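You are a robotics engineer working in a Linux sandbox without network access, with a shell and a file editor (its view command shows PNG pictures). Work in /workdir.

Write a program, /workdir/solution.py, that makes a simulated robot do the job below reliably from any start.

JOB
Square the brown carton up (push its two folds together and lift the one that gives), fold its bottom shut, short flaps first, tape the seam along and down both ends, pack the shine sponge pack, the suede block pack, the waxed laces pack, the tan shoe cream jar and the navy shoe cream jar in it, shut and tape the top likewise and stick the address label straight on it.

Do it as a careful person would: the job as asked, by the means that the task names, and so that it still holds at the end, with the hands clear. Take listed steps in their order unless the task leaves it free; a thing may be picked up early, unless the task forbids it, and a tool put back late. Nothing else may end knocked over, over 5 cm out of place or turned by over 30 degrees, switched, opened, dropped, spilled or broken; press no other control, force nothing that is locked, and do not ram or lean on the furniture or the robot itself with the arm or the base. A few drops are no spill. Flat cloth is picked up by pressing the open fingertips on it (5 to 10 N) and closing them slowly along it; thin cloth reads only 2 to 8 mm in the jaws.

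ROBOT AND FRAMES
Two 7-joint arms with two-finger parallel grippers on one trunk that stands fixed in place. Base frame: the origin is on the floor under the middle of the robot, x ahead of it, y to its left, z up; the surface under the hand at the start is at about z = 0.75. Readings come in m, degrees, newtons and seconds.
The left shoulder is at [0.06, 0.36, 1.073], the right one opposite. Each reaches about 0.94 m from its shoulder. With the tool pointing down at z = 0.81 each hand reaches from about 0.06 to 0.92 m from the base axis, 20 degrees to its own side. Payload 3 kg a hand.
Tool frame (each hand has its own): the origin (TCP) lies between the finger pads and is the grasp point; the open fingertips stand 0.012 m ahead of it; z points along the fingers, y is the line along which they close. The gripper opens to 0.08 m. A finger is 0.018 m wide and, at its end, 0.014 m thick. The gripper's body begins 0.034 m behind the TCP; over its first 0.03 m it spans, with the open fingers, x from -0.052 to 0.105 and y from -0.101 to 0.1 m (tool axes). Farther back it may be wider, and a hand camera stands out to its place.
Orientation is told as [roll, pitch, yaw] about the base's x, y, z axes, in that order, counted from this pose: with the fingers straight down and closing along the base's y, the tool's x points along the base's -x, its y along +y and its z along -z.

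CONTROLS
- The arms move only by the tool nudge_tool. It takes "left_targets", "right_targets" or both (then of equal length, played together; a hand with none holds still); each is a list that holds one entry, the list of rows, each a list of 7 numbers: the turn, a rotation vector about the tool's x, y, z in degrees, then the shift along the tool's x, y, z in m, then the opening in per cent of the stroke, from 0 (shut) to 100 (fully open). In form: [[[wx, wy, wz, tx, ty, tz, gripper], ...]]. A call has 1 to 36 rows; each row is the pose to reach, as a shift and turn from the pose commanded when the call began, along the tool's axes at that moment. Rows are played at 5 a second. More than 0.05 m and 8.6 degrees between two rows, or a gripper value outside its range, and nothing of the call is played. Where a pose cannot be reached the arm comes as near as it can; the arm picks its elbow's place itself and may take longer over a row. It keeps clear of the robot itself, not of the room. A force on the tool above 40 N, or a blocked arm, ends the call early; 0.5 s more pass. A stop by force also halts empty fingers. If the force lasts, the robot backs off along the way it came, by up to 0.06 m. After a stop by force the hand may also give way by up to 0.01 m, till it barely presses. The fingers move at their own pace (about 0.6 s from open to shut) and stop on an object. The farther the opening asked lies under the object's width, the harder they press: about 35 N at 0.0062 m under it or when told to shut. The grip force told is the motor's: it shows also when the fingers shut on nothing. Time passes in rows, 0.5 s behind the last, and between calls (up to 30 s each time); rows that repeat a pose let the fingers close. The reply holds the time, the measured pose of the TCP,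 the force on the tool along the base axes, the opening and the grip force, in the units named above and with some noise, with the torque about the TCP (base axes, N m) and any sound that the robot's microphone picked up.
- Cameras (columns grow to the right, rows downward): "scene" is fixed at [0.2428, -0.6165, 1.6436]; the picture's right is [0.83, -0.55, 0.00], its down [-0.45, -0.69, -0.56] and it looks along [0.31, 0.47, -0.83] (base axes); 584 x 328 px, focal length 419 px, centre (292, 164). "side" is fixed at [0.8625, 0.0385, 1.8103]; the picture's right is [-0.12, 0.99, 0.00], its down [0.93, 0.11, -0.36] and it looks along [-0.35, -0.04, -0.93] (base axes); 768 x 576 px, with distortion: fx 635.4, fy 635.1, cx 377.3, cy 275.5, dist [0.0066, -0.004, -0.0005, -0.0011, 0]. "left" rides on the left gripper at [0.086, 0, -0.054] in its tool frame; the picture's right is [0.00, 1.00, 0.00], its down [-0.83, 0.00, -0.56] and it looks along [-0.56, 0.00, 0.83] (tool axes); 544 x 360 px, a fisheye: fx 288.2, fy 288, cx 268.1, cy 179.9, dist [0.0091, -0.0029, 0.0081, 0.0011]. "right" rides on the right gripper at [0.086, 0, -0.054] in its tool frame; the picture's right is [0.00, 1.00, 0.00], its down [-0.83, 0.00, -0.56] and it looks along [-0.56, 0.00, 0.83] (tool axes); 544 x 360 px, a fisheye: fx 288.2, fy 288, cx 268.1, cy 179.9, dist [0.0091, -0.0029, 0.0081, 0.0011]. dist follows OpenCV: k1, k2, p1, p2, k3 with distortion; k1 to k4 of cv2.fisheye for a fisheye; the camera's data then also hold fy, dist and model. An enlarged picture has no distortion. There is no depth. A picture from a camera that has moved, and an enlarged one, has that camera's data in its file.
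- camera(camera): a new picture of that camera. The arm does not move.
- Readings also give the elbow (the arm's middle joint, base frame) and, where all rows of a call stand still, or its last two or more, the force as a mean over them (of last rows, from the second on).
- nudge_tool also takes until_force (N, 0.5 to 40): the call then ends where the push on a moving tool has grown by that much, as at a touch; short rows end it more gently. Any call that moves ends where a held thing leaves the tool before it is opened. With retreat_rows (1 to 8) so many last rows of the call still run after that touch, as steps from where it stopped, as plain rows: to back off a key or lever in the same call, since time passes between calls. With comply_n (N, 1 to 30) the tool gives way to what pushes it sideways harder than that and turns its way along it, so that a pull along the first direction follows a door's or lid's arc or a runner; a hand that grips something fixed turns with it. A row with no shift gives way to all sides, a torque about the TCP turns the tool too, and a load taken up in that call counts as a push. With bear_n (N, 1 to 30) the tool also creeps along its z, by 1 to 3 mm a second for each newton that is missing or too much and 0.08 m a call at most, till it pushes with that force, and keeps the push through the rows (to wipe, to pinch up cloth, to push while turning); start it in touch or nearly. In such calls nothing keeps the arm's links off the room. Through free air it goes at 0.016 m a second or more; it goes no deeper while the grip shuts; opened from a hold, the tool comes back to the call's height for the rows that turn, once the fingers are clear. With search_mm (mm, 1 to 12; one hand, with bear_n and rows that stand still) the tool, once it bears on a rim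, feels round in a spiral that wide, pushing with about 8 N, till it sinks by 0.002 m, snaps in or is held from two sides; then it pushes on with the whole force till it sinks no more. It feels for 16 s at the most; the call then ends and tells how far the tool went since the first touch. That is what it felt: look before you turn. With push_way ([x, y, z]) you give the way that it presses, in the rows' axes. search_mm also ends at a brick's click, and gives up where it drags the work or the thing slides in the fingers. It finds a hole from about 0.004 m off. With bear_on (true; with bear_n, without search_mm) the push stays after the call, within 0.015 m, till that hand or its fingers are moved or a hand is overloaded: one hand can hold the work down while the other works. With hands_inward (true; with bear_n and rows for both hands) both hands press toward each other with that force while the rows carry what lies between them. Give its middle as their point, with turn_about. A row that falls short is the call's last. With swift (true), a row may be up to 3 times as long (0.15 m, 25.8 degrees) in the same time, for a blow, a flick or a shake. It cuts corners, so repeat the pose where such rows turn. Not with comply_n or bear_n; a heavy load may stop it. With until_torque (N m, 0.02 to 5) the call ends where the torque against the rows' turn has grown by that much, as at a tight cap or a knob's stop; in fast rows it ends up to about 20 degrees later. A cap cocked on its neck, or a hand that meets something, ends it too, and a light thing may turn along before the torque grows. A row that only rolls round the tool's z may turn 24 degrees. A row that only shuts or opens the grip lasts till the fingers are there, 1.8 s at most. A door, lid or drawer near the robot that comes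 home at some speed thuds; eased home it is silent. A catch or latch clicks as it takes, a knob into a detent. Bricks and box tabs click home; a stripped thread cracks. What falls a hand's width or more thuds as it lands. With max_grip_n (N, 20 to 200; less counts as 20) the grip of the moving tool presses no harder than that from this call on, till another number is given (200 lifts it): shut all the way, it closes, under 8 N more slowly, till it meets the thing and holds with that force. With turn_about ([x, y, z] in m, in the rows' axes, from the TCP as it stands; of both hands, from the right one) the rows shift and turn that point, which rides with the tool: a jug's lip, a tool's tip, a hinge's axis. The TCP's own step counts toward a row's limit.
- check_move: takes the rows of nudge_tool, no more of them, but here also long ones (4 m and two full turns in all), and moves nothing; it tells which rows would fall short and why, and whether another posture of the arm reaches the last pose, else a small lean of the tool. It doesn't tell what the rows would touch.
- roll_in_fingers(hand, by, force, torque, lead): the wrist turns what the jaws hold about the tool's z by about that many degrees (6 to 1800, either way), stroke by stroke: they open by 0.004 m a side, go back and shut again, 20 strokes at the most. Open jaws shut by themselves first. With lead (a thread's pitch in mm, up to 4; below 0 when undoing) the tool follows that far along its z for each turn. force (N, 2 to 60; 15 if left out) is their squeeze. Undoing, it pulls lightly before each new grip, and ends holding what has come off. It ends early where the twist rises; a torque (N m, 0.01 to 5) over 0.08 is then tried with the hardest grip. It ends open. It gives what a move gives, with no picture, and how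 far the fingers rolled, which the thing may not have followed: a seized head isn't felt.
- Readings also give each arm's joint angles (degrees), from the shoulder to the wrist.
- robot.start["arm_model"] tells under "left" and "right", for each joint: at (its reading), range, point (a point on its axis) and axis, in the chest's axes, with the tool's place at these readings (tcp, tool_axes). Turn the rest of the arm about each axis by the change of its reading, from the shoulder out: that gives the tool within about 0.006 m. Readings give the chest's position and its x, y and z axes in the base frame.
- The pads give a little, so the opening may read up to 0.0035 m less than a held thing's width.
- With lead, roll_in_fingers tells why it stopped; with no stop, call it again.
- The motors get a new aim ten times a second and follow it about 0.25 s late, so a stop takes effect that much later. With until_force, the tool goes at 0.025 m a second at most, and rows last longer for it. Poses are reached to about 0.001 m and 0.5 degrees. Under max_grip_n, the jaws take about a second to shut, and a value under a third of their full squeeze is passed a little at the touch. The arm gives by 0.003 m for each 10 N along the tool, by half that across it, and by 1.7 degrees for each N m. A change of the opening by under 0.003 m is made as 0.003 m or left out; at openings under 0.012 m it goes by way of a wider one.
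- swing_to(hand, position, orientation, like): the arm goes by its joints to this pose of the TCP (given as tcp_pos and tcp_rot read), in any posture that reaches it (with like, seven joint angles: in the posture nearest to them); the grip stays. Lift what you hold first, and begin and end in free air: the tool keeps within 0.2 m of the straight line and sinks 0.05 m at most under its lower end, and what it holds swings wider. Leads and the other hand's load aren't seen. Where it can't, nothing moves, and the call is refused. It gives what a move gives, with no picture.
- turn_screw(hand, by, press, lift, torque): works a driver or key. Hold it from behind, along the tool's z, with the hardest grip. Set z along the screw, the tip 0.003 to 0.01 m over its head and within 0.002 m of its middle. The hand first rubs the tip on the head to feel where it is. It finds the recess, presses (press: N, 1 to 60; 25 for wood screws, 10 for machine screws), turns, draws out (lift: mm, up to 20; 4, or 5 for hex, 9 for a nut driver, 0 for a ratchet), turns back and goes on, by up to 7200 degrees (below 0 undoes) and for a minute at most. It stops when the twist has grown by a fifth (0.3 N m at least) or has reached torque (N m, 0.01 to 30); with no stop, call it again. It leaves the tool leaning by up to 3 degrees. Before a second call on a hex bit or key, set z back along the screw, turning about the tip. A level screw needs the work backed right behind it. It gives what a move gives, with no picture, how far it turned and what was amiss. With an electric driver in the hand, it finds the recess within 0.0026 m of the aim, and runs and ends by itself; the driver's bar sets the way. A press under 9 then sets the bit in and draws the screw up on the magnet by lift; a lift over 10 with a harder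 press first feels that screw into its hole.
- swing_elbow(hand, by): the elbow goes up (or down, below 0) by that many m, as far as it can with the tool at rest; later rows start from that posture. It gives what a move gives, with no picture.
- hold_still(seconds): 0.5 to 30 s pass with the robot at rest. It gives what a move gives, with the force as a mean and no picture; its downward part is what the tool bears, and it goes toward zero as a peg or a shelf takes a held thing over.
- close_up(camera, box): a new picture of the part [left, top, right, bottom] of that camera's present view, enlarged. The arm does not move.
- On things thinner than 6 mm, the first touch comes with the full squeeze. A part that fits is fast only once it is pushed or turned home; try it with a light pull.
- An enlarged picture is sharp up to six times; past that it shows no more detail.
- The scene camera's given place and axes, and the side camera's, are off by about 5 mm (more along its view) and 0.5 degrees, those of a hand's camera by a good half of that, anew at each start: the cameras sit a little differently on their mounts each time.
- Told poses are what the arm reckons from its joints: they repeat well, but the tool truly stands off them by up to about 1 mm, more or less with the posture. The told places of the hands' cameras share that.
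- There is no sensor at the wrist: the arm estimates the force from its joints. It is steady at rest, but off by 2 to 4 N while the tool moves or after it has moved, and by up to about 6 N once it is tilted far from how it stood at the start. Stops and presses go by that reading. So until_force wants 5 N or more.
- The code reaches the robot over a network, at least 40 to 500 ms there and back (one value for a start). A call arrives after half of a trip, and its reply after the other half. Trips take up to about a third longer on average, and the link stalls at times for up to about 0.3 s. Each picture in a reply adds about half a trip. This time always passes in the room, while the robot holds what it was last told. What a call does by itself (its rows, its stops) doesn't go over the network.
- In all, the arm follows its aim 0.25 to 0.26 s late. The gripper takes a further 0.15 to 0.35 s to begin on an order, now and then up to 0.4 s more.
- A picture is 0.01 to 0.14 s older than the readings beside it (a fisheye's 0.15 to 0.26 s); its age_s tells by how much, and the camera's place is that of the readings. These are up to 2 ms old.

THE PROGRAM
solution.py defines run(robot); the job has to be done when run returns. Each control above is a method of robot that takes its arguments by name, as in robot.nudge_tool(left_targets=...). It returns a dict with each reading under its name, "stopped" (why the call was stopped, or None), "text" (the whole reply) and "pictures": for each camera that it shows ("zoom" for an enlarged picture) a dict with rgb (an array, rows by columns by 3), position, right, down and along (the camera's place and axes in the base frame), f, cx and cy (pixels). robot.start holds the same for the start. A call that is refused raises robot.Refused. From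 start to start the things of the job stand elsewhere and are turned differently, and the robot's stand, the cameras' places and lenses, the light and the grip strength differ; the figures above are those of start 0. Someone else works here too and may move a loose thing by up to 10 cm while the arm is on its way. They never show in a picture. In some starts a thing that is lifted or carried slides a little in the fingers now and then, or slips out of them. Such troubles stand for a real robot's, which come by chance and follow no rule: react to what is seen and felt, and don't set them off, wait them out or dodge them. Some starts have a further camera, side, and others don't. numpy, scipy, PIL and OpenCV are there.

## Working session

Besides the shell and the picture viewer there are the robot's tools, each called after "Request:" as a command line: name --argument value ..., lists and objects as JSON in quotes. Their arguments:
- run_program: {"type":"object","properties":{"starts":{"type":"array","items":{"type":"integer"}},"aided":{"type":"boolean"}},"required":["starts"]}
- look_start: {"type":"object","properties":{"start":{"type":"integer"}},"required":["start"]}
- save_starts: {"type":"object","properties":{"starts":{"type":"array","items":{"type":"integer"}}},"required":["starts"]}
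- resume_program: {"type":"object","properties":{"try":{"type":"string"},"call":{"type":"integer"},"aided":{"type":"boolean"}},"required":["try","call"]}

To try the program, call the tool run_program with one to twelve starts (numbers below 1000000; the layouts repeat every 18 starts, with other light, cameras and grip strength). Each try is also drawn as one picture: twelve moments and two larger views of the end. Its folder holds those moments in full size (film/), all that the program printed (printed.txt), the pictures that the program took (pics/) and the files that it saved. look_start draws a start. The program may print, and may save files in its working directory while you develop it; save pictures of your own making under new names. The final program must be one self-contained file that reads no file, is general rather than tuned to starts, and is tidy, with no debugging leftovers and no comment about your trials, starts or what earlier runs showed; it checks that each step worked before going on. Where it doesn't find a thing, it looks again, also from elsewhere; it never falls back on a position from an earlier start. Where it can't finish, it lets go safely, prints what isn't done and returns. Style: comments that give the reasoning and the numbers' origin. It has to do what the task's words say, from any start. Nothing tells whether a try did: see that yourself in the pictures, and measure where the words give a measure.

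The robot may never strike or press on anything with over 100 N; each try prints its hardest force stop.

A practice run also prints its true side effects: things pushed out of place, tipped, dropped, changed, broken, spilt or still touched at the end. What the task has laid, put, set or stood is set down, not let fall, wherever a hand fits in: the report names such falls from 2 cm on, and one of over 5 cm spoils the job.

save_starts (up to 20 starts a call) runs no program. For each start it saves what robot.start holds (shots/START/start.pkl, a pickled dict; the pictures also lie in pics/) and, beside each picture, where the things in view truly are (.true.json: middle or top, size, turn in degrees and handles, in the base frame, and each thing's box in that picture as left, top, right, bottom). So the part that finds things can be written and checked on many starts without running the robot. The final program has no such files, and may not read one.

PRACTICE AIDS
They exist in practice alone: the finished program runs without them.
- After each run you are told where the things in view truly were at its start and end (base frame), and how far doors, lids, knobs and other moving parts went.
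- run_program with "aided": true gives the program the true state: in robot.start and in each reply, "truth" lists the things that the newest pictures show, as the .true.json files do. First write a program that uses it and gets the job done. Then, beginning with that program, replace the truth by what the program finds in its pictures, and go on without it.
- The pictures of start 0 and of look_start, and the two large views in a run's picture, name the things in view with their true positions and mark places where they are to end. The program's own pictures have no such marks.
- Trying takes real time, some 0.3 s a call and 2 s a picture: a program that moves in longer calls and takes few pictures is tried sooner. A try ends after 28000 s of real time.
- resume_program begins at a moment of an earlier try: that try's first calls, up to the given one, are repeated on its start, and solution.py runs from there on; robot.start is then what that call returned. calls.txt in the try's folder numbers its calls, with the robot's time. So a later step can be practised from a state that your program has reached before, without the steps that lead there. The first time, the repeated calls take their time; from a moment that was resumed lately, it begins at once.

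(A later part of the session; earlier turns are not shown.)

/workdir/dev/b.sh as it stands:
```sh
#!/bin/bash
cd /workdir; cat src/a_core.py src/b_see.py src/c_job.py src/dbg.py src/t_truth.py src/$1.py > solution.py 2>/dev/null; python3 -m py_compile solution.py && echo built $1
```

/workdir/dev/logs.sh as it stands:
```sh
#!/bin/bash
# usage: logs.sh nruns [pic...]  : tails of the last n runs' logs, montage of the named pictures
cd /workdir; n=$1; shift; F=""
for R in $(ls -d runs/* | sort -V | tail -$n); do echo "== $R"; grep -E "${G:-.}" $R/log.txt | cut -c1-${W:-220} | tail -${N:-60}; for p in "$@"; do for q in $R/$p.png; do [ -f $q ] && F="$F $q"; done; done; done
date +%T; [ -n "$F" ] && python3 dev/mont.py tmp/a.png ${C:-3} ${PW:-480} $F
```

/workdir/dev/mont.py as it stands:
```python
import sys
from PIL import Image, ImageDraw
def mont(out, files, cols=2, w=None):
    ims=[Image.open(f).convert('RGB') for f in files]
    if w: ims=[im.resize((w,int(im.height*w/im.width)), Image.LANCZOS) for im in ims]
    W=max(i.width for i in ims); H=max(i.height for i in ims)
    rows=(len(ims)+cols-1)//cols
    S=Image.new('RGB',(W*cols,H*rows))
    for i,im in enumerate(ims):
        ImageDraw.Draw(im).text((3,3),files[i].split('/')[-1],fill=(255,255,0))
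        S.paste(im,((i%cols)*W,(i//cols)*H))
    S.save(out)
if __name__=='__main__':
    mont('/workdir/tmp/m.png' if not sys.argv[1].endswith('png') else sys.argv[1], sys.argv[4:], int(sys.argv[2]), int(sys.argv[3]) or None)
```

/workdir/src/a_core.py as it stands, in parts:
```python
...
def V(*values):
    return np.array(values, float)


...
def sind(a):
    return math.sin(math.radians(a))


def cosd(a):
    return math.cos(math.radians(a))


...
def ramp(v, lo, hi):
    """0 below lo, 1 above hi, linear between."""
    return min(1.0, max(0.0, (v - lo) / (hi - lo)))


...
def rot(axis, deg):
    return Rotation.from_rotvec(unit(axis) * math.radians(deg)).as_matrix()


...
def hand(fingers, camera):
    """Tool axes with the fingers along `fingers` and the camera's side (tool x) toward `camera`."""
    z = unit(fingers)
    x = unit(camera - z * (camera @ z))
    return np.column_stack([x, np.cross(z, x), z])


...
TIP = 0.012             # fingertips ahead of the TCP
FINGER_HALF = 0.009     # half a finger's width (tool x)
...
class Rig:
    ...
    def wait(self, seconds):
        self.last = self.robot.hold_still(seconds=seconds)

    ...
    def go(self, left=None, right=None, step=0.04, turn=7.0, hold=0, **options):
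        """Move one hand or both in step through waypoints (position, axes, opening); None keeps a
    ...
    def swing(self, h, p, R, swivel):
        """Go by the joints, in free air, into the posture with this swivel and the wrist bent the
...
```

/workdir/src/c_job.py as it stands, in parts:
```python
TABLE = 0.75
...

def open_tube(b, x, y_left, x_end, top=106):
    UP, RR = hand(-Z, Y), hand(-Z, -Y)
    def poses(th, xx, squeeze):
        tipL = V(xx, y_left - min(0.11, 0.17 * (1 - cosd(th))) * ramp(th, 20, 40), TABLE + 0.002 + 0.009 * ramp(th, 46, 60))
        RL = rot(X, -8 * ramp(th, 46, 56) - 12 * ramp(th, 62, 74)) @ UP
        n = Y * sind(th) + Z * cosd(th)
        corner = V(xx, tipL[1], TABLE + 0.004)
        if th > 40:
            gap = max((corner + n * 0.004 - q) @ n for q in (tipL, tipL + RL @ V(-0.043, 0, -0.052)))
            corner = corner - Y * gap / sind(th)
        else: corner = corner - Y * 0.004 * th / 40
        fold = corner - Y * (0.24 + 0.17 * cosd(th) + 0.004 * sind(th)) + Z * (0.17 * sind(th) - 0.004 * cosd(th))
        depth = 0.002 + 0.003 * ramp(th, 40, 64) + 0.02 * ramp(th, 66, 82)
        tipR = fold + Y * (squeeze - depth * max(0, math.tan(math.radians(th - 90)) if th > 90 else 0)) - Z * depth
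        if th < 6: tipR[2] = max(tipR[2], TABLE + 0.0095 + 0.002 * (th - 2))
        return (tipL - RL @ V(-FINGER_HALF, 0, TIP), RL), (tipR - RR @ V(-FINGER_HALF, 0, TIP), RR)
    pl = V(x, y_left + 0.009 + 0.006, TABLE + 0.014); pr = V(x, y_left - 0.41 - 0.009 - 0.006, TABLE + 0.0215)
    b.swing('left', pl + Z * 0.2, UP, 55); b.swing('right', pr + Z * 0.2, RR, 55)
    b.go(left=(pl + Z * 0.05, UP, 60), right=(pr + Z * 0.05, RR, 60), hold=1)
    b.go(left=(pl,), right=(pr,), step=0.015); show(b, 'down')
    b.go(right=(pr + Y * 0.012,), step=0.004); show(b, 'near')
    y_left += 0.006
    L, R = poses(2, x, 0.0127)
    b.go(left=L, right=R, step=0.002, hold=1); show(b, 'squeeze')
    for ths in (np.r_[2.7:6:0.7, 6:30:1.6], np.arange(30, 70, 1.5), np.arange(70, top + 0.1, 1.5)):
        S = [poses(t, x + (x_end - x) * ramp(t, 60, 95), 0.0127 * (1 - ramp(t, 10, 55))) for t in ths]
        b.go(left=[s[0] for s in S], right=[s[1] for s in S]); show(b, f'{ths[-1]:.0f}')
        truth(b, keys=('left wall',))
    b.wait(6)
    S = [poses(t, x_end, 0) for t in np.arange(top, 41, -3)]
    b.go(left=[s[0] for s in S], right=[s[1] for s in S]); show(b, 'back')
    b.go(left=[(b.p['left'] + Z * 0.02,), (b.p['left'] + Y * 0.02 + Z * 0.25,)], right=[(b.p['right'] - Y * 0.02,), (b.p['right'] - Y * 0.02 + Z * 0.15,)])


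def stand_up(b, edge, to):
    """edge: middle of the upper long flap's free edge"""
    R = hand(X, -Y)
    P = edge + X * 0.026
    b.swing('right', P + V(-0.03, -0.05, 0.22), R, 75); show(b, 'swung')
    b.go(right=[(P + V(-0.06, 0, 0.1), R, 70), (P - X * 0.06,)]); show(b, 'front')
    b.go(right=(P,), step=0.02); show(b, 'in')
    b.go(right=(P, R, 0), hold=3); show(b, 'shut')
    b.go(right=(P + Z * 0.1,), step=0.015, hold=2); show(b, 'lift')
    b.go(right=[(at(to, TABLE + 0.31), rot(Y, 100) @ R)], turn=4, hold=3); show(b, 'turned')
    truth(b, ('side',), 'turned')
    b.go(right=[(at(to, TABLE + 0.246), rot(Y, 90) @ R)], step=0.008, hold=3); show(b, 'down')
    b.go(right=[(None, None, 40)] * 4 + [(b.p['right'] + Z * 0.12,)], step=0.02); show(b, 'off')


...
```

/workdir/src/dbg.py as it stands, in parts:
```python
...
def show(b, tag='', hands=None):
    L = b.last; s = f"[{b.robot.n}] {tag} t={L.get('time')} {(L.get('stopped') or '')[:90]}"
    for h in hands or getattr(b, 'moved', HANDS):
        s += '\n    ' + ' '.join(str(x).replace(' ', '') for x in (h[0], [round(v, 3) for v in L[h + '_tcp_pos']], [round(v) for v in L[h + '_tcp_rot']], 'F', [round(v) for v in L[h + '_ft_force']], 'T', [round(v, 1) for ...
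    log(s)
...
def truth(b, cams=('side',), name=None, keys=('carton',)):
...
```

Request:
run_program --starts '[5,14]' --aided true

```text
start 5: the program ran to its end; ended at 54 s after 26 calls; force stops 1, the hardest at 43 N; side effects: carton right is still touched; carton back is still touched; carton left is still touched; picture: runs/041_start5/film.png
truly, at the start (base frame, m): brown carton middle [0.538, 0.111, 0.752], turned -91.0 degrees; shine sponge pack middle [0.554, 0.326, 0.777], turned -96.0 degrees; brown carton inside top [0.494, 0.112, 0.838], turned -91.0 degrees; suede block pack middle [0.555, 0.431, 0.772], turned 0.0 degrees; waxed laces pack middle [0.447, 0.289, 0.77], turned -3.0 degrees; tan shoe cream jar middle [0.436, 0.448, 0.779], turned -93.0 degrees; navy shoe cream jar middle [0.431, 0.368, 0.779], turned -93.0 degrees; address label middle [0.506, -0.399, 0.834], turned -88.0 degrees; brown carton back top flap middle [0.628, -0.061, 0.762], turned to 0.0 degrees (shut 90.0, open 0.0); brown carton back wall middle [0.534, -0.059, 0.762], turned to 178.0 degrees (shut 90.0, open 0.0); order board middle [0.499, 0.369, 0.754], turned -93.0 degrees; brown carton front top flap middle [0.632, 0.109, 0.752], turned to 0.0 degrees (shut 90.0, open 0.0); brown carton left top flap middle [0.629, 0.144, 0.759], turned to 0.0 degrees (shut 90.0, open 0.0); red tape gun middle [0.576, -0.24, 0.788], turned 2.0 degrees; brown carton back bottom flap middle [0.441, -0.057, 0.762], turned to 0.0 degrees (shut 90.0, open 0.0); brown carton left wall middle [0.539, 0.146, 0.759], turned to 2.0 degrees (shut 90.0, open 0.0)
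truly, at the end (base frame, m): brown carton middle [0.52, 0.009, 0.756], turned -90.0 degrees; shine sponge pack middle [0.554, 0.328, 0.777], turned -96.0 degrees; suede block pack middle [0.555, 0.433, 0.772], turned 0.0 degrees; waxed laces pack middle [0.447, 0.291, 0.77], turned -3.0 degrees; tan shoe cream jar middle [0.436, 0.449, 0.779], turned -93.0 degrees; navy shoe cream jar middle [0.431, 0.37, 0.779], turned -93.0 degrees; address label middle [0.506, -0.399, 0.834], turned -88.0 degrees; brown carton left wall middle [0.519, 0.101, 0.842], turned to 71.3 degrees (shut 90.0, open 0.0); brown carton right wall middle [0.521, -0.143, 0.833], turned to 71.3 degrees (shut 90.0, open 0.0); brown carton left top flap middle [0.609, 0.101, 0.842], turned to 0.3 degrees (shut 90.0, open 0.0); brown carton left bottom flap middle [0.43, 0.1, 0.842], turned to 0.0 degrees (shut 90.0, open 0.0); brown carton back wall middle [0.52, -0.051, 0.919], turned to 108.7 degrees (shut 90.0, open 0.0); brown carton right bottom flap middle [0.431, -0.143, 0.832], turned to -0.0 degrees (shut 90.0, open 0.0); brown carton right top flap middle [0.611, -0.142, 0.832], turned to -0.1 degrees (shut 90.0, open 0.0); brown carton back bottom flap middle [0.427, -0.051, 0.919], turned to 0.0 degrees (shut 90.0, open 0.0); brown carton back top flap middle [0.614, -0.05, 0.918], turned to 0.4 degrees (shut 90.0, open 0.0)
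truly, parts that move: brown carton back top flap turns from 90 (shut) to 0 (open) degrees: 0 at the start, 0 to 0.4 on the way, 0.4 at the end; brown carton back wall turns from 90 (shut) to 0 (open) degrees: 178 at the start, 108.7 to 178 on the way, 108.7 at the end; brown carton front top flap turns from 90 (shut) to 0 (open) degrees: 0 at the start, 0 to 0.1 on the way, 0.1 at the end; brown carton left top flap turns from 90 (shut) to 0 (open) degrees: 0 at the start, 0 to 0.3 on the way, 0.3 at the end; brown carton back bottom flap turns from 90 (shut) to 0 (open) degrees: 0 at the start, 0 to 0 on the way, 0 at the end; brown carton left wall turns from 90 (shut) to 0 (open) degrees: 2 at the start, 2 to 71.3 on the way, 71.3 at the end; brown carton left bottom flap turns from 90 (shut) to 0 (open) degrees: 0 at the start, 0 to 0 on the way, 0 at the end; brown carton front bottom flap turns from 90 (shut) to 0 (open) degrees: 0 at the start, 0 to 0 on the way, -0 at the end
ABORT a move did not get through (stopped in row 8 (right hand): the force on the tool passed its limit at 43 N (the readings are from after the stop); the commanded pose is now the measured one)

start 14: the program ran to its end; ended at 45 s after 26 calls; force stops 1, the hardest at 44 N; side effects: carton right is still touched; carton back is still touched; carton left is still touched; picture: runs/041_start14/film.png
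truly, at the start (base frame, m): brown carton middle [0.738, 0.008, 0.752], turned -96.0 degrees; shine sponge pack middle [0.755, 0.224, 0.777], turned -94.0 degrees; brown carton inside top [0.694, 0.013, 0.838], turned -96.0 degrees; suede block pack middle [0.751, 0.329, 0.772], turned 2.0 degrees; waxed laces pack middle [0.65, 0.183, 0.77], turned -1.0 degrees; tan shoe cream jar middle [0.632, 0.341, 0.779], turned -91.0 degrees; navy shoe cream jar middle [0.631, 0.261, 0.779], turned -91.0 degrees; address label middle [0.683, -0.507, 0.834], turned -91.0 degrees; brown carton back bottom flap middle [0.627, -0.15, 0.762], turned to 0.0 degrees (shut 90.0, open 0.0); brown carton back wall middle [0.72, -0.16, 0.762], turned to 178.0 degrees (shut 90.0, open 0.0); brown carton back top flap middle [0.814, -0.17, 0.762], turned to 0.0 degrees (shut 90.0, open 0.0); red tape gun middle [0.758, -0.35, 0.788], turned -1.0 degrees; brown carton front bottom flap middle [0.645, 0.019, 0.752], turned to 0.0 degrees (shut 90.0, open 0.0); order board middle [0.698, 0.265, 0.754], turned -91.0 degrees; brown carton left bottom flap middle [0.653, 0.053, 0.759], turned to 0.0 degrees (shut 90.0, open 0.0); brown carton left wall middle [0.742, 0.043, 0.759], turned to 2.0 degrees (shut 90.0, open 0.0)
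truly, at the end (base frame, m): brown carton middle [0.63, -0.102, 0.756], turned -90.0 degrees; shine sponge pack middle [0.755, 0.224, 0.777], turned -94.0 degrees; suede block pack middle [0.751, 0.329, 0.772], turned 2.0 degrees; waxed laces pack middle [0.65, 0.183, 0.77], turned -1.0 degrees; tan shoe cream jar middle [0.632, 0.341, 0.779], turned -91.0 degrees; navy shoe cream jar middle [0.631, 0.261, 0.779], turned -91.0 degrees; brown carton left wall middle [0.63, -0.009, 0.843], turned to 72.6 degrees (shut 90.0, open 0.0); brown carton right wall middle [0.63, -0.252, 0.833], turned to 72.5 degrees (shut 90.0, open 0.0); brown carton left bottom flap middle [0.54, -0.009, 0.843], turned to 0.0 degrees (shut 90.0, open 0.0); brown carton left top flap middle [0.72, -0.009, 0.843], turned to 0.3 degrees (shut 90.0, open 0.0); brown carton back wall middle [0.63, -0.159, 0.92], turned to 107.5 degrees (shut 90.0, open 0.0); brown carton right top flap middle [0.72, -0.252, 0.833], turned to -0.0 degrees (shut 90.0, open 0.0); brown carton right bottom flap middle [0.54, -0.252, 0.833], turned to -0.0 degrees (shut 90.0, open 0.0); brown carton back top flap middle [0.724, -0.159, 0.92], turned to 0.4 degrees (shut 90.0, open 0.0); brown carton back bottom flap middle [0.536, -0.159, 0.92], turned to 0.0 degrees (shut 90.0, open 0.0); brown carton front bottom flap middle [0.536, -0.102, 0.756], turned to 0.0 degrees (shut 90.0, open 0.0)
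truly, parts that move: brown carton back bottom flap turns from 90 (shut) to 0 (open) degrees: 0 at the start, 0 to 0 on the way, 0 at the end; brown carton back wall turns from 90 (shut) to 0 (open) degrees: 178 at the start, 107.4 to 178 on the way, 107.5 at the end; brown carton back top flap turns from 90 (shut) to 0 (open) degrees: 0 at the start, 0 to 0.4 on the way, 0.4 at the end; brown carton front bottom flap turns from 90 (shut) to 0 (open) degrees: 0 at the start, 0 to 0 on the way, 0 at the end; brown carton left bottom flap turns from 90 (shut) to 0 (open) degrees: 0 at the start, 0 to 0 on the way, 0 at the end; brown carton left wall turns from 90 (shut) to 0 (open) degrees: 2 at the start, 2 to 72.6 on the way, 72.6 at the end; brown carton left top flap turns from 90 (shut) to 0 (open) degrees: 0 at the start, 0 to 0.3 on the way, 0.3 at the end; brown carton front top flap turns from 90 (shut) to 0 (open) degrees: 0 at the start, 0 to 0.1 on the way, 0.1 at the end
ABORT a move did not get through (stopped in row 9 (right hand): the force on the tool passed its limit at 44 N (the readings are from after the stop); the commanded pose is now the measured one)
```

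```bash
cd /workdir; N=42 W=170 C=2 dev/logs.sh 2 open stood abort
```

```text
== runs/041_start5
[4] truth: C@[0.538,0.111,0.752] y-91.0 t0; inside@[0.494,0.112,0.838] y-91.0 tNone
flat [0.53700977 0.02623631 0.75      ] -1.0 [ 0.48212564 -0.25974837  0.834     ] -0.18465766341788925 0.25713417727102333
[8] near t=16.4 
    l [0.619,0.155,0.777] [0,0,-91] F [0,0,0] T [0.1,0.1,0.0] w 0.0 q [-35,61,59,110,-69,54,-31] sw 50
    r [0.615,-0.06,0.777] [0,0,89] F [2,0,1] T [-0.0,0.0,0.1] w 0.0 q [-22,64,58,102,-66,56,-24] sw 50
[9] bear t=19.1 
    l [0.619,0.155,0.772] [0,0,-91] F [-2,0,8] T [-0.1,0.0,-0.1] w 0.0 q [-35,62,58,110,-69,53,-31] sw 50
    r [0.615,-0.06,0.775] [0,0,89] F [0,-3,8] T [-0.0,0.1,0.2] w 0.0 q [-22,64,57,102,-66,56,-24] sw 50
[10] slid t=22.6 
    l [0.524,0.153,0.772] [0,0,-90] F [2,0,7] T [0.1,0.0,-0.1] w 0.0 q [-40,54,59,128,-73,46,-20] sw 45
    r [0.523,-0.062,0.775] [0,0,90] F [6,0,7] T [0.2,0.3,0.0] w 0.0 q [-27,56,58,120,-69,48,-15] sw 46
[13] truth: C@[0.443,0.108,0.752] y-90.0 t0; inside@[0.399,0.108,0.838] y-90.0 tNone; back top=0; left top=0; front top=0; back wall=178; left wall=2; left bot=0; back bo
to [0.44212564 0.02334234 0.75      ] is [0.4435 0.023  0.75  ] 0.0
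[17] down t=33.4 
    l [0.443,0.243,0.764] [0,0,-90] F [0,-1,1] T [0.1,0.0,-0.1] w 0.0476 q [-65,57,66,145,-88,50,-18] sw 53
    r [0.443,-0.197,0.771] [0,0,90] F [1,-1,1] T [0.2,0.1,0.1] w 0.0481 q [-56,54,65,143,-84,48,-14] sw 49
[18] near t=34.9 
    r [0.443,-0.185,0.771] [0,0,90] F [1,-2,0] T [0.3,-0.1,-0.0] w 0.0481 q [-54,54,65,142,-83,48,-12] sw 49
[19] squeeze t=37.4 
    l [0.444,0.248,0.764] [0,0,-90] F [0,12,3] T [0.3,-0.2,-0.2] w 0.0476 q [-65,57,66,145,-88,50,-18] sw 53
    r [0.445,-0.179,0.771] [0,1,90] F [0,-21,2] T [0.1,-0.1,0.2] w 0.0481 q [-52,54,65,142,-83,49,-12] sw 49
[20] 28 t=42.3 
    l [0.444,0.238,0.764] [0,0,-90] F [-1,8,1] T [0.1,0.1,-0.1] w 0.0476 q [-64,57,66,145,-88,50,-17] sw 53
    r [0.444,-0.172,0.841] [0,0,90] F [2,-8,0] T [0.1,0.3,0.1] w 0.0481 q [-61,50,78,145,-72,52,-16] sw 49
[21] truth: left wall=26
[22] 69 t=49.2 
    l [0.483,0.14,0.77] [0,-14,-90] F [-1,6,-1] T [0.3,0.0,-0.1] w 0.0476 q [-55,69,65,135,-86,44,-17] sw 62
    r [0.484,-0.196,0.918] [0,0,90] F [-3,-8,10] T [0.2,-0.1,0.0] w 0.0481 q [-70,50,91,140,-61,61,-27] sw 51
[23] truth: left wall=66
[24] BLOCKED t=52.1 stopped in row 8 (right hand): the force on the tool passed its limit at 43 N (the reading
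    l [0.521,0.143,0.767] [0,-20,-90] F [1,0,-2] T [0.3,0.1,-0.1] w 0.0476 q [-55,73,65,130,-83,42,-24] sw 66
    r [0.521,-0.179,0.925] [0,0,90] F [0,-4,4] T [0.1,0.1,0.0] w 0.0481 q [-63,50,87,133,-60,62,-29] sw 51
ABORT Blocked('a move did not get through (stopped in row 8 (right hand): the force on the tool passed its limit at 43 N (the readings are from after the stop); the comma
[26] truth: C@[0.52,0.009,0.756] y-90.0 t2; inside@[0.475,0.006,0.842] y-90.0 tNone; left wall=71; left top=0; left bot=0; back wall=109; right bot=-0; right top=-0; back
== runs/041_start14
[4] truth: C@[0.738,0.008,0.752] y-96.0 t0; inside@[0.694,0.013,0.838] y-96.0 tNone
flat [ 0.7293713  -0.07618588  0.75      ] -6.0 [ 0.66644623 -0.36668973  0.834     ] -0.29347778526610613 0.15126630052107604
[8] near t=13.6 
    l [0.822,0.044,0.78] [15,0,-96] F [-1,1,2] T [-0.1,-0.1,-0.0] w 0.0 q [0,81,50,50,-65,55,-51] sw 50
    r [0.8,-0.169,0.78] [-15,0,84] F [0,1,0] T [0.0,0.1,0.1] w 0.0 q [-18,69,47,77,-69,48,-35] sw 44
[9] bear t=16.0 
    l [0.825,0.045,0.774] [15,0,-96] F [-3,1,8] T [-0.1,0.0,-0.0] w 0.0 q [1,82,49,48,-64,55,-52] sw 50
    r [0.802,-0.169,0.778] [-15,0,84] F [-3,0,7] T [0.1,0.0,-0.0] w 0.0 q [-18,70,47,76,-69,48,-36] sw 44
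[10] slid t=19.6 
    l [0.711,0.044,0.774] [16,0,-90] F [4,0,14] T [0.1,-0.1,0.1] w 0.0 q [-10,63,45,88,-71,44,-24] sw 40
    r [0.71,-0.171,0.777] [-16,0,90] F [5,2,14] T [0.1,0.0,-0.1] w 0.0 q [-26,58,46,101,-75,38,-28] sw 38
MISS left 0.0077 0.5 []
MISS right 0.0086 0.1 []
[13] truth: C@[0.628,-0.001,0.752] y-90.0 t0; inside@[0.583,-0.001,0.838] y-90.0 tNone; back top=0; left top=0; front top=0; back wall=178; left wall=2; left bot=0; back 
to [ 0.62644623 -0.08547779  0.75      ] is [ 0.6275 -0.086   0.75  ] 0.0
[17] down t=27.8 
    l [0.627,0.134,0.764] [0,0,-90] F [-1,0,1] T [0.0,-0.1,0.1] w 0.0479 q [-34,68,62,106,-74,58,-28] sw 56
    r [0.628,-0.306,0.772] [0,0,90] F [0,2,1] T [0.0,0.0,0.1] w 0.0476 q [-54,62,61,115,-73,54,-42] sw 52
[18] near t=29.0 
    r [0.627,-0.294,0.771] [0,0,90] F [0,2,1] T [-0.0,0.1,0.0] w 0.0476 q [-54,63,62,115,-74,55,-40] sw 53
[19] squeeze t=31.2 
    l [0.629,0.139,0.764] [0,0,-90] F [0,12,2] T [0.2,-0.1,-0.3] w 0.0479 q [-35,69,62,106,-75,59,-28] sw 57
    r [0.628,-0.287,0.771] [0,1,90] F [0,-11,1] T [-0.1,0.0,0.1] w 0.0476 q [-52,63,61,115,-74,55,-40] sw 53
[20] 28 t=35.8 
    l [0.628,0.129,0.764] [0,0,-90] F [-2,7,2] T [0.0,-0.3,-0.0] w 0.0479 q [-34,69,62,105,-75,59,-28] sw 57
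    r [0.628,-0.282,0.841] [0,0,90] F [-1,-5,0] T [-0.0,-0.1,-0.1] w 0.0476 q [-56,58,69,117,-67,60,-42] sw 52
[21] truth: left wall=26
[22] 69 t=42.0 
    l [0.628,0.031,0.77] [0,-15,-90] F [-2,9,0] T [0.0,-0.3,0.0] w 0.0479 q [-29,77,65,100,-73,50,-28] sw 65
    r [0.628,-0.306,0.918] [0,0,90] F [-2,-4,8] T [0.1,0.1,-0.0] w 0.0476 q [-64,53,78,118,-60,65,-47] sw 52
[23] truth: left wall=66
[24] BLOCKED t=44.5 stopped in row 9 (right hand): the force on the tool passed its limit at 44 N (the reading
    l [0.629,0.032,0.769] [0,-20,-90] F [-2,0,-1] T [0.2,-0.3,0.1] w 0.0479 q [-32,80,66,101,-74,47,-30] sw 68
    r [0.63,-0.287,0.926] [0,0,90] F [-2,-2,3] T [0.1,-0.1,-0.0] w 0.0479 q [-62,53,79,117,-59,66,-46] sw 52
ABORT Blocked('a move did not get through (stopped in row 9 (right hand): the force on the tool passed its limit at 44 N (the readings are from after the stop); the comma
[26] truth: C@[0.63,-0.102,0.756] y-90.0 t2; inside@[0.585,-0.105,0.843] y-90.0 tNone; left wall=73; left bot=0; left top=0; back wall=108; right top=-0; right bot=-0; ba
09:23:43
```

```bash
cd /workdir; python3 - <<'E'
s=open('src/c_job.py').read()
old=s[s.index("def open_tube"):s.index("def stand_up")]
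new='''def open_tube(b, x, y_left, x_end, top=106):
    UP, RR = hand(-Z, Y), hand(-Z, -Y)
    def poses(th, xx, squeeze, depth, shift):
        tipL = V(xx, y_left - shift, TABLE + 0.002 + 0.009 * ramp(th, 50, 62))
        RL = rot(X, -8 * ramp(th, 48, 58) - 12 * ramp(th, 62, 74)) @ UP
        n = Y * sind(th) + Z * cosd(th)
        corner = V(xx, tipL[1], TABLE + 0.004)
        if th > 40:
            gap = max((corner + n * 0.004 - q) @ n for q in (tipL, tipL + RL @ V(-0.043, 0, -0.052)))
            corner = corner - Y * gap / sind(th)
        else: corner = corner - Y * 0.004 * th / 40
        fold = corner - Y * (0.24 + 0.17 * cosd(th) + 0.004 * sind(th)) + Z * (0.17 * sind(th) - 0.004 * cosd(th))
        tipR = fold + Y * (squeeze - depth * math.tan(math.radians(max(0, th - 90)))) - Z * depth
        if th < 6: tipR[2] = max(tipR[2], TABLE + 0.0095 + 0.002 * (th - 2))
        return (tipL - RL @ V(-FINGER_HALF, 0, TIP), RL), (tipR - RR @ V(-FINGER_HALF, 0, TIP), RR)
    def follow(S): b.go(left=[s[0] for s in S], right=[s[1] for s in S])
    pl = V(x, y_left + 0.009 + 0.006, TABLE + 0.014); pr = V(x, y_left - 0.41 - 0.009 - 0.006, TABLE + 0.0215)
    b.swing('left', pl + Z * 0.2, UP, 55); b.swing('right', pr + Z * 0.2, RR, 55)
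    b.go(left=(pl + Z * 0.05, UP, 60), right=(pr + Z * 0.05, RR, 60), hold=1)
    b.go(left=(pl,), right=(pr,), step=0.015); show(b, 'down')
    b.go(right=(pr + Y * 0.012,), step=0.004); show(b, 'near')
    y_left += 0.006
    L, R = poses(2, x, 0.0127, 0.002, 0)
    b.go(left=L, right=R, step=0.002, hold=1); show(b, 'squeeze')
    follow([poses(t, x, 0.0127 * (1 - ramp(t, 10, 55)), 0.002, 0) for t in np.r_[2.7:6:0.7, 6:30:1.6, 30:54:2]]); show(b, 'first')
    b.wait(2); truth(b, keys=('left wall',))
    follow([poses(t, x, 0, 0.002, 0) for t in np.arange(50, 13, -4)]); show(b, 'let go')
    truth(b, keys=('left wall',))
    follow([poses(14, x, 0, 0.012, 0), poses(14, x, 0, 0.022, 0)]); show(b, 'lower')
    follow([poses(t, x + (x_end - x) * ramp(t, 60, 95), 0.004, 0.022, min(0.11, 0.17 * (1 - cosd(t))) * ramp(t, 30, 45)) for t in np.r_[16:40:3, 40:top + 0.1:1.5]]); show(b, 'top')
    b.wait(6); truth(b, keys=('left wall',))
    follow([poses(t, x_end, 0, 0.022, 0.11) for t in np.arange(top, 44, -3)]); show(b, 'back')
    b.go(left=[(b.p['left'] + Z * 0.02,), (b.p['left'] + Y * 0.02 + Z * 0.25,)], right=[(b.p['right'] - Y * 0.01 + Z * 0.03,), (b.p['right'] - Y * 0.02 + Z * 0.15,)])


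'''
s=s.replace(old,new)
open('src/c_job.py','w').write(s)
E
dev/b.sh m1
```

```text
built m1
```

Request:
run_program --starts '[5]' --aided true

```text
start 5: the program ran to its end; ended at 93 s after 38 calls; force stops 0; side effects: gun was pushed out of place; picture: runs/042_start5/film.png
truly, at the start (base frame, m): brown carton middle [0.538, 0.111, 0.752], turned -91.0 degrees; shine sponge pack middle [0.554, 0.326, 0.777], turned -96.0 degrees; brown carton inside top [0.494, 0.112, 0.838], turned -91.0 degrees; suede block pack middle [0.555, 0.431, 0.772], turned 0.0 degrees; waxed laces pack middle [0.447, 0.289, 0.77], turned -3.0 degrees; tan shoe cream jar middle [0.436, 0.448, 0.779], turned -93.0 degrees; navy shoe cream jar middle [0.431, 0.368, 0.779], turned -93.0 degrees; address label middle [0.506, -0.399, 0.834], turned -88.0 degrees; brown carton back top flap middle [0.628, -0.061, 0.762], turned to 0.0 degrees (shut 90.0, open 0.0); brown carton back wall middle [0.534, -0.059, 0.762], turned to 178.0 degrees (shut 90.0, open 0.0); order board middle [0.499, 0.369, 0.754], turned -93.0 degrees; brown carton front top flap middle [0.632, 0.109, 0.752], turned to 0.0 degrees (shut 90.0, open 0.0); brown carton left top flap middle [0.629, 0.144, 0.759], turned to 0.0 degrees (shut 90.0, open 0.0); red tape gun middle [0.576, -0.24, 0.788], turned 2.0 degrees; brown carton back bottom flap middle [0.441, -0.057, 0.762], turned to 0.0 degrees (shut 90.0, open 0.0); brown carton left wall middle [0.539, 0.146, 0.759], turned to 2.0 degrees (shut 90.0, open 0.0)
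truly, at the end (base frame, m): brown carton middle [0.543, 0.005, 0.752], turned -114.0 degrees; shine sponge pack middle [0.554, 0.328, 0.777], turned -96.0 degrees; brown carton inside top [0.502, 0.023, 0.839], turned -114.0 degrees; suede block pack middle [0.555, 0.433, 0.772], turned 0.0 degrees; waxed laces pack middle [0.447, 0.291, 0.77], turned -3.0 degrees; tan shoe cream jar middle [0.436, 0.449, 0.779], turned -93.0 degrees; navy shoe cream jar middle [0.431, 0.369, 0.779], turned -93.0 degrees; address label middle [0.506, -0.4, 0.834], turned -88.0 degrees; brown carton back bottom flap middle [0.39, -0.109, 0.795], turned to 0.0 degrees (shut 90.0, open 0.0); brown carton back wall middle [0.476, -0.146, 0.796], turned to 166.4 degrees (shut 90.0, open 0.0); brown carton right wall middle [0.461, -0.181, 0.772], turned to 13.6 degrees (shut 90.0, open 0.0); brown carton back top flap middle [0.562, -0.184, 0.796], turned to 0.2 degrees (shut 90.0, open 0.0); brown carton right top flap middle [0.544, -0.217, 0.773], turned to 0.5 degrees (shut 90.0, open 0.0); brown carton front bottom flap middle [0.457, 0.042, 0.752], turned to 0.6 degrees (shut 90.0, open 0.0); red tape gun middle [0.591, -0.301, 0.788], turned 6.0 degrees; label feeder middle [0.532, -0.399, 0.796], turned -88.0 degrees
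truly, parts that move: brown carton back top flap turns from 90 (shut) to 0 (open) degrees: 0 at the start, 0 to 0.6 on the way, 0.2 at the end; brown carton back wall turns from 90 (shut) to 0 (open) degrees: 178 at the start, 131.9 to 178 on the way, 166.4 at the end; brown carton front top flap turns from 90 (shut) to 0 (open) degrees: 0 at the start, 0 to 0 on the way, 0 at the end; brown carton left top flap turns from 90 (shut) to 0 (open) degrees: 0 at the start, 0 to 0.3 on the way, 0.3 at the end; brown carton back bottom flap turns from 90 (shut) to 0 (open) degrees: 0 at the start, 0 to 0 on the way, 0 at the end; brown carton left wall turns from 90 (shut) to 0 (open) degrees: 2 at the start, 2 to 48.1 on the way, 13.6 at the end; brown carton left bottom flap turns from 90 (shut) to 0 (open) degrees: 0 at the start, 0 to 0.1 on the way, 0.1 at the end; brown carton front bottom flap turns from 90 (shut) to 0 (open) degrees: 0 at the start, 0 to 0.7 on the way, 0.6 at the end
ABORT a move did not get through (it fell short)
```

```bash
cd /workdir; N=48 W=170 C=2 dev/logs.sh 1 open turned stood abort
```

```text
== runs/042_start5
[4] truth: C@[0.538,0.111,0.752] y-91.0 t0; inside@[0.494,0.112,0.838] y-91.0 tNone
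flat [0.53700977 0.02623631 0.75      ] -1.0 [ 0.48212564 -0.25974837  0.834     ] -0.18465766341788925 0.25713417727102333
[8] near t=16.4 
    l [0.619,0.154,0.777] [0,0,-91] F [0,0,0] T [0.1,0.1,0.0] w 0.0 q [-36,62,59,110,-69,54,-31] sw 50
    r [0.616,-0.06,0.776] [0,0,89] F [2,0,0] T [-0.0,0.1,0.1] w 0.0 q [-23,64,58,102,-67,56,-24] sw 51
[9] bear t=19.1 
    l [0.619,0.155,0.772] [0,0,-91] F [-2,1,8] T [-0.0,0.0,-0.1] w 0.0 q [-35,62,59,110,-70,53,-31] sw 50
    r [0.616,-0.06,0.775] [0,0,89] F [0,-2,7] T [0.0,0.2,0.2] w 0.0 q [-22,64,58,102,-67,56,-24] sw 51
[10] slid t=22.6 
    l [0.524,0.153,0.772] [0,0,-90] F [2,0,7] T [0.1,-0.0,-0.1] w 0.0 q [-40,54,59,128,-73,47,-20] sw 45
    r [0.523,-0.062,0.775] [0,0,90] F [6,-2,6] T [0.3,0.4,0.1] w 0.0 q [-27,57,58,120,-70,49,-14] sw 46
[13] truth: C@[0.443,0.108,0.752] y-90.0 t0; inside@[0.399,0.108,0.838] y-90.0 tNone; left top=0; back top=0; front top=0; left wall=2; back wall=178; left bot=0; back bo
to [0.44212564 0.02334234 0.75      ] is [0.4435 0.023  0.75  ] 0.0
[17] down t=33.4 
    l [0.444,0.243,0.763] [0,0,-90] F [-1,0,2] T [0.1,0.0,-0.1] w 0.0476 q [-65,58,66,145,-88,50,-18] sw 53
    r [0.444,-0.197,0.772] [0,0,90] F [1,-1,1] T [0.2,0.1,0.1] w 0.0481 q [-56,54,65,143,-83,48,-13] sw 49
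[18] near t=34.9 
    r [0.443,-0.185,0.772] [0,0,90] F [1,-2,0] T [0.4,-0.1,0.0] w 0.0481 q [-54,54,65,142,-83,48,-12] sw 50
[19] squeeze t=37.4 
    l [0.444,0.248,0.764] [0,0,-90] F [-1,12,6] T [0.2,0.1,-0.5] w 0.0476 q [-65,57,66,145,-88,50,-18] sw 53
    r [0.445,-0.179,0.772] [0,1,90] F [0,-21,2] T [0.1,-0.2,0.1] w 0.0481 q [-52,54,65,142,-82,49,-12] sw 49
[20] first t=44.8 
    l [0.443,0.245,0.764] [0,-3,-90] F [-1,3,-2] T [0.1,-0.1,-0.2] w 0.0476 q [-67,58,65,146,-88,48,-20] sw 54
    r [0.443,-0.128,0.895] [0,0,90] F [2,-5,-1] T [0.3,0.1,0.1] w 0.0481 q [-59,49,88,142,-63,58,-16] sw 49
[22] truth: left wall=48
[23] let go t=51.2 
    l [0.443,0.243,0.764] [0,0,-90] F [-1,0,0] T [-0.0,-0.1,-0.1] w 0.0476 q [-65,57,66,145,-88,50,-17] sw 53
    r [0.443,-0.183,0.801] [0,0,90] F [0,-1,2] T [0.1,-0.1,-0.0] w 0.0481 q [-57,52,71,144,-78,50,-14] sw 49
[24] truth: left wall=10
[25] lower t=53.1 
    l [0.443,0.243,0.764] [0,0,-90] F [-1,0,0] T [-0.0,-0.2,-0.1] w 0.0476 q [-65,57,66,145,-88,50,-17] sw 53
    r [0.444,-0.182,0.781] [0,0,90] F [1,0,2] T [-0.0,0.0,-0.1] w 0.0481 q [-54,53,67,143,-81,48,-13] sw 49
[27] top t=65.5 
    l [0.601,0.138,0.77] [0,-20,-90] F [0,0,0] T [0.4,0.0,-0.3] w 0.0476 q [-49,78,67,115,-76,47,-34] sw 68
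    r [0.6,-0.131,0.909] [0,0,90] F [1,-3,0] T [0.5,-0.1,0.0] w 0.0481 q [-44,55,76,114,-60,66,-30] sw 53
[29] truth: left wall=15
[30] back t=78.1 
    l [0.6,0.133,0.764] [0,0,-90] F [0,2,2] T [-0.0,0.2,-0.0] w 0.0476 q [-38,69,64,111,-78,60,-24] sw 59
    r [0.6,-0.254,0.864] [0,0,90] F [1,0,1] T [0.1,0.3,0.0] w 0.0481 q [-58,56,74,122,-66,60,-38] sw 52
[34] truth: C@[0.543,0.005,0.752] y-114.0 t0; inside@[0.502,0.023,0.839] y-114.0 tNone; back top=0; back wall=166; back bot=0; front top=0; left top=0
work [ 0.59       -0.02465766  0.        ]
[35] swung t=89.7 
    r [0.403,-0.21,1.016] [-90,0,90] F [5,1,-1] T [-0.2,0.1,-0.0] w 0.0481 q [-24,-88,95,164,-154,9,-202] sw -89
MISS right 0.1291 -0.0 ['right hand out of reach, approached as far as the arm can: row 4 (row 4: joint 2, 7 at its end (1 is at the shoulder); short by 0.033 m and 1.0 d
[36] BLOCKED t=91.4 
    r [0.381,-0.173,0.926] [-90,0,90] F [4,-1,0] T [-0.1,0.2,0.2] w 0.0559 q [-19,-99,110,158,-129,-2,-208] sw -100
ABORT Blocked('a move did not get through (it fell short)')
[38] truth: C@[0.543,0.005,0.752] y-114.0 t0; inside@[0.502,0.023,0.839] y-114.0 tNone; back bot=0; back wall=166; back top=0; front bot=1; left bot=0; right wall=14; rig
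09:28:03
```

```bash
cd /workdir; ls runs/018* | head -20; ls dev; grep -n "def open_tube" -A32 dev/job.py | cut -c1-200 | head -60
```

```text
calls.txt
film
film.png
log.txt
pics
printed.txt
s1.png
s1_scene.png
solution.py
ak.py
b.sh
base.py
cam.py
e1.py
e10.py
e11.py
e12.py
e13.py
e14.py
e15.py
e16.py
e17.py
e18.py
e19.py
e2.py
e20.py
e21.py
e22.py
e23.py
e24.py
e25.py
e26.py
e27.py
e28.py
e3.py
e4.py
e5.py
e6.py
e7.py
e8.py
e9.py
gun.py
job.py
kin.py
last.sh
logs.sh
mont.py
24:def open_tube(b, x, y_left, x_end, shift=0.07, top=106):
25-    UP = hand(-Z, Y)
26-    def poses(th):
27-        k = ramp(th, 46, 70)
28-        xx = x + (x_end - x) * ramp(th, 60, 95)
29-        tipL = V(xx, y_left - shift * ramp(th, 35, 66), TABLE + 0.002 + 0.009 * k)
30-        RL = rot(X, -20 * k) @ UP
31-        n = Y * sind(th) + Z * cosd(th)
32-        corner = V(xx, tipL[1], TABLE + 0.004)
33-        if th > 40:
34-            gap = max((corner + n * 0.004 - q) @ n for q in (tipL, tipL + RL @ V(-0.043, 0, -0.052)))
35-            corner = corner - Y * gap / sind(th)
36-        else: corner = corner - Y * 0.004 * th / 40
37-        fold = corner - Y * (0.24 + 0.17 * cosd(th) + 0.004 * sind(th)) + Z * (0.17 * sind(th) - 0.004 * cosd(th))
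38-        squeeze = 0.0127 - 0.0127 * ramp(th, 10, 55)
39-        tipR = fold + Y * (squeeze - 0.014 * max(0, math.tan(math.radians(th - 90)) if th > 90 else 0)) - Z * (0.002 + 0.012 * k)
40-        return (tipL - RL @ V(-0.009, 0, 0.012), RL), (tipR - UP @ V(0.009, 0, 0.012), UP)
41-    pl = V(x, y_left + 0.009 + 0.008, TABLE + 0.014); pr = V(x, y_left - 0.41 - 0.009 - 0.006, TABLE + 0.023)
42-    b.go(left=(pl + Z * 0.14, UP, 60), right=(pr + Z * 0.14, UP, 60))
43-    b.go(left=(pl,), right=(pr,), step=0.02); b.show('down')
44-    b.go(left=[(pl - Y * 0.003,)] * 2, right=[(pr + Y * 0.008,), (pr + Y * 0.008 - Z * 0.007,)], step=0.004); b.show('near')
45-    y_left += 0.005
46-    L, R = poses(2)
47-    b.go(left=L, right=R, step=0.002, hold=1); b.show('squeeze')
48-    for ths in (np.r_[2.7:6:0.7, 6:30:1.6], np.arange(30, 70, 1.5), np.arange(70, top + 0.1, 1.5)):
49-        S = [poses(t) for t in ths]
50-        b.go(left=[s[0] for s in S], right=[s[1] for s in S]); b.show(f'{ths[-1]:.0f}')
51-        seen(b, keys=('left wall',))
52-    b.r.hold_still(seconds=6)
53-    p = b.p['right']
54-    b.go(right=[(p - Y * 0.18,)], step=0.006); b.show('back')
55-    b.go(left=[(b.p['left'] + Y * 0.005 + Z * 0.02,), (b.p['left'] + Y * 0.02 + Z * 0.25,)], right=[(b.p['right'] - Y * 0.01,), (b.p['right'] + Z * 0.15,)])
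56-
```

```bash
cd /workdir; python3 - <<'E'
s=open('src/c_job.py').read()
old=s[s.index("    follow([poses(t, x, 0, 0.002, 0) for t in np.arange(50, 13, -4)])"):s.index("    b.wait(6); truth")]
new='''    follow([poses(t, x, 0, 0.002, 0) for t in np.arange(50, 13, -4)]); show(b, 'let go')
    b.go(right=[(pr + Z * 0.025,), (pr + Z * 0.002,)], step=0.01); show(b, 'lower')
    truth(b, keys=('left wall',))
    follow([poses(t, x + (x_end - x) * ramp(t, 60, 95), 0.01 * ramp(t, 7, 12) * (1 - ramp(t, 12, 55)), 0.014 + 0.008 * ramp(t, 70, 90),
                  min(0.11, 0.17 * (1 - cosd(t))) * ramp(t, 30, 45)) for t in np.r_[8:16:1, 16:40:2, 40:top + 0.1:1.5]]); show(b, 'top')
'''
s=s.replace(old,new).replace("if th < 6: tipR[2] = max(tipR[2], TABLE + 0.0095 + 0.002 * (th - 2))","tipR[2] = max(tipR[2], TABLE + 0.0095 + (0.002 * (th - 2) if th < 6 else 0))")
open('src/c_job.py','w').write(s)
E
dev/b.sh m1
```

```text
built m1
```

Request:
run_program --starts '[5]' --aided true

```text
start 5: the program ran to its end; ended at 90 s after 37 calls; force stops 0; side effects: none; picture: runs/043_start5/film.png
truly, at the start (base frame, m): brown carton middle [0.538, 0.111, 0.752], turned -91.0 degrees; shine sponge pack middle [0.554, 0.326, 0.777], turned -96.0 degrees; brown carton inside top [0.494, 0.112, 0.838], turned -91.0 degrees; suede block pack middle [0.555, 0.431, 0.772], turned 0.0 degrees; waxed laces pack middle [0.447, 0.289, 0.77], turned -3.0 degrees; tan shoe cream jar middle [0.436, 0.448, 0.779], turned -93.0 degrees; navy shoe cream jar middle [0.431, 0.368, 0.779], turned -93.0 degrees; address label middle [0.506, -0.399, 0.834], turned -88.0 degrees; brown carton back top flap middle [0.628, -0.061, 0.762], turned to 0.0 degrees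 (shut 90.0, open 0.0); brown carton back wall middle [0.534, -0.059, 0.762], turned to 178.0 degrees (shut 90.0, open 0.0); order board middle [0.499, 0.369, 0.754], turned -93.0 degrees; brown carton front top flap middle [0.632, 0.109, 0.752], turned to 0.0 degrees (shut 90.0, open 0.0); brown carton left top flap middle [0.629, 0.144, 0.759], turned to 0.0 degrees (shut 90.0, open 0.0); red tape gun middle [0.576, -0.24, 0.788], turned 2.0 degrees; brown carton back bottom flap middle [0.441, -0.057, 0.762], turned to 0.0 degrees (shut 90.0, open 0.0); brown carton left wall middle [0.539, 0.146, 0.759], turned to 2.0 degrees (shut 90.0, open 0.0)
truly, at the end (base frame, m): brown carton middle [0.594, -0.002, 0.752], turned -89.0 degrees; shine sponge pack middle [0.554, 0.327, 0.777], turned -96.0 degrees; suede block pack middle [0.555, 0.433, 0.772], turned 0.0 degrees; waxed laces pack middle [0.447, 0.29, 0.77], turned -3.0 degrees; tan shoe cream jar middle [0.436, 0.449, 0.779], turned -93.0 degrees; navy shoe cream jar middle [0.431, 0.369, 0.779], turned -93.0 degrees; address label middle [0.506, -0.399, 0.834], turned -88.0 degrees; brown carton back wall middle [0.595, -0.112, 0.885], turned to 130.5 degrees (shut 90.0, open 0.0); brown carton right wall middle [0.596, -0.178, 0.817], turned to 49.5 degrees (shut 90.0, open 0.0); brown carton back top flap middle [0.689, -0.111, 0.885], turned to 0.4 degrees (shut 90.0, open 0.0); brown carton back bottom flap middle [0.501, -0.113, 0.885], turned to 0.0 degrees (shut 90.0, open 0.0); red tape gun middle [0.576, -0.24, 0.788], turned 2.0 degrees; brown carton right top flap middle [0.686, -0.177, 0.817], turned to -0.1 degrees (shut 90.0, open 0.0); brown carton right bottom flap middle [0.506, -0.179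, 0.817], turned to -0.0 degrees (shut 90.0, open 0.0); label feeder middle [0.532, -0.399, 0.796], turned -88.0 degrees; tape gun board middle [0.579, -0.325, 0.754], turned -88.0 degrees
truly, parts that move: brown carton back top flap turns from 90 (shut) to 0 (open) degrees: 0 at the start, 0 to 0.4 on the way, 0.4 at the end; brown carton back wall turns from 90 (shut) to 0 (open) degrees: 178 at the start, 77.3 to 178 on the way, 130.5 at the end; brown carton front top flap turns from 90 (shut) to 0 (open) degrees: 0 at the start, 0 to 0 on the way, 0 at the end; brown carton left top flap turns from 90 (shut) to 0 (open) degrees: 0 at the start, 0 to 0.3 on the way, 0.3 at the end; brown carton back bottom flap turns from 90 (shut) to 0 (open) degrees: 0 at the start, 0 to 0 on the way, 0 at the end; brown carton left wall turns from 90 (shut) to 0 (open) degrees: 2 at the start, 2 to 102.7 on the way, 52.6 at the end; brown carton left bottom flap turns from 90 (shut) to 0 (open) degrees: 0 at the start, 0 to 0 on the way, 0 at the end; brown carton front bottom flap turns from 90 (shut) to 0 (open) degrees: 0 at the start, 0 to 0 on the way, 0 at the end
ABORT it found no way there; nothing moved
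```

```bash
cd /workdir; N=36 W=170 C=2 dev/logs.sh 1 open turned stood abort
```

```text
== runs/043_start5
    l [0.619,0.155,0.772] [0,0,-91] F [-2,1,8] T [-0.0,0.1,-0.0] w 0.0 q [-35,62,59,110,-70,54,-31] sw 50
    r [0.615,-0.06,0.775] [0,0,89] F [0,-2,8] T [0.1,0.2,0.2] w 0.0 q [-22,64,57,102,-67,55,-24] sw 50
[10] slid t=22.6 
    l [0.524,0.153,0.772] [0,0,-90] F [2,2,7] T [0.1,0.0,-0.1] w 0.0 q [-40,54,59,128,-73,46,-20] sw 45
    r [0.523,-0.062,0.775] [0,0,90] F [6,-2,8] T [0.3,0.3,0.1] w 0.0 q [-26,56,58,120,-69,49,-14] sw 46
[13] truth: C@[0.443,0.107,0.752] y-90.0 t0; inside@[0.398,0.108,0.838] y-90.0 tNone; left top=0; back top=0; front top=0; left wall=2; back wall=178; left bot=0; back bo
to [0.44212564 0.02334234 0.75      ] is [0.4425 0.023  0.75  ] 0.0
[17] down t=33.5 
    l [0.443,0.243,0.764] [0,0,-90] F [0,0,2] T [0.1,-0.0,-0.1] w 0.0476 q [-64,57,66,145,-88,50,-18] sw 52
    r [0.442,-0.197,0.772] [0,0,90] F [1,-1,1] T [0.1,0.0,0.1] w 0.0481 q [-56,53,65,143,-83,47,-14] sw 48
[18] near t=35.0 
    r [0.443,-0.185,0.772] [0,0,90] F [0,-4,0] T [0.4,-0.1,-0.0] w 0.0481 q [-54,54,65,142,-83,48,-12] sw 49
[19] squeeze t=37.5 
    l [0.443,0.248,0.764] [0,1,-90] F [0,13,4] T [0.2,-0.1,-0.3] w 0.0476 q [-65,56,66,145,-88,50,-18] sw 52
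    r [0.444,-0.179,0.771] [0,1,90] F [-1,-22,3] T [0.1,-0.1,0.2] w 0.0481 q [-52,54,65,142,-83,48,-11] sw 49
[20] first t=44.8 
    l [0.442,0.245,0.764] [0,-3,-90] F [0,2,-1] T [0.1,-0.1,-0.2] w 0.0476 q [-67,58,65,146,-89,48,-19] sw 54
    r [0.442,-0.128,0.895] [0,0,90] F [2,-5,-1] T [0.3,0.1,0.2] w 0.0481 q [-59,49,88,142,-63,58,-16] sw 49
[22] truth: left wall=49
[23] let go t=51.2 
    l [0.442,0.243,0.764] [0,0,-90] F [0,0,0] T [0.0,-0.0,0.0] w 0.0476 q [-65,57,66,145,-88,50,-18] sw 53
    r [0.442,-0.182,0.801] [0,0,90] F [0,-1,2] T [0.1,-0.1,0.0] w 0.0481 q [-57,52,71,144,-78,49,-14] sw 49
[24] lower t=53.1 
    r [0.443,-0.197,0.773] [0,0,90] F [1,0,2] T [0.0,0.0,0.0] w 0.0481 q [-56,53,65,143,-83,47,-14] sw 49
[25] truth: left wall=10
[27] top t=68.7 
    l [0.601,0.138,0.769] [0,-20,-90] F [0,-1,-1] T [0.1,-0.1,-0.1] w 0.0476 q [-49,78,66,115,-76,46,-34] sw 69
    r [0.601,-0.137,0.908] [0,0,90] F [0,-5,2] T [0.2,0.0,0.0] w 0.0481 q [-44,55,76,115,-61,65,-30] sw 53
[29] truth: left wall=103
[30] back t=81.3 
    l [0.6,0.133,0.764] [0,0,-90] F [1,0,0] T [0.1,0.1,0.0] w 0.0476 q [-38,69,64,111,-78,60,-24] sw 59
    r [0.6,-0.253,0.863] [0,0,90] F [1,0,0] T [-0.0,-0.0,-0.0] w 0.0481 q [-58,56,73,122,-66,60,-38] sw 52
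[34] truth: C@[0.594,-0.003,0.752] y-89.0 t0; inside@[0.549,-0.003,0.838] y-89.0 tNone; back wall=130; back top=0; back bot=0; right top=-0; right wall=50
work [ 0.59       -0.02465766  0.        ]
ABORT Refused('it found no way there; nothing moved')
[37] truth: C@[0.594,-0.002,0.752] y-89.0 t0; inside@[0.549,-0.002,0.838] y-89.0 tNone; back wall=130; right wall=50; back top=0; back bot=0; right top=-0
09:31:46
```

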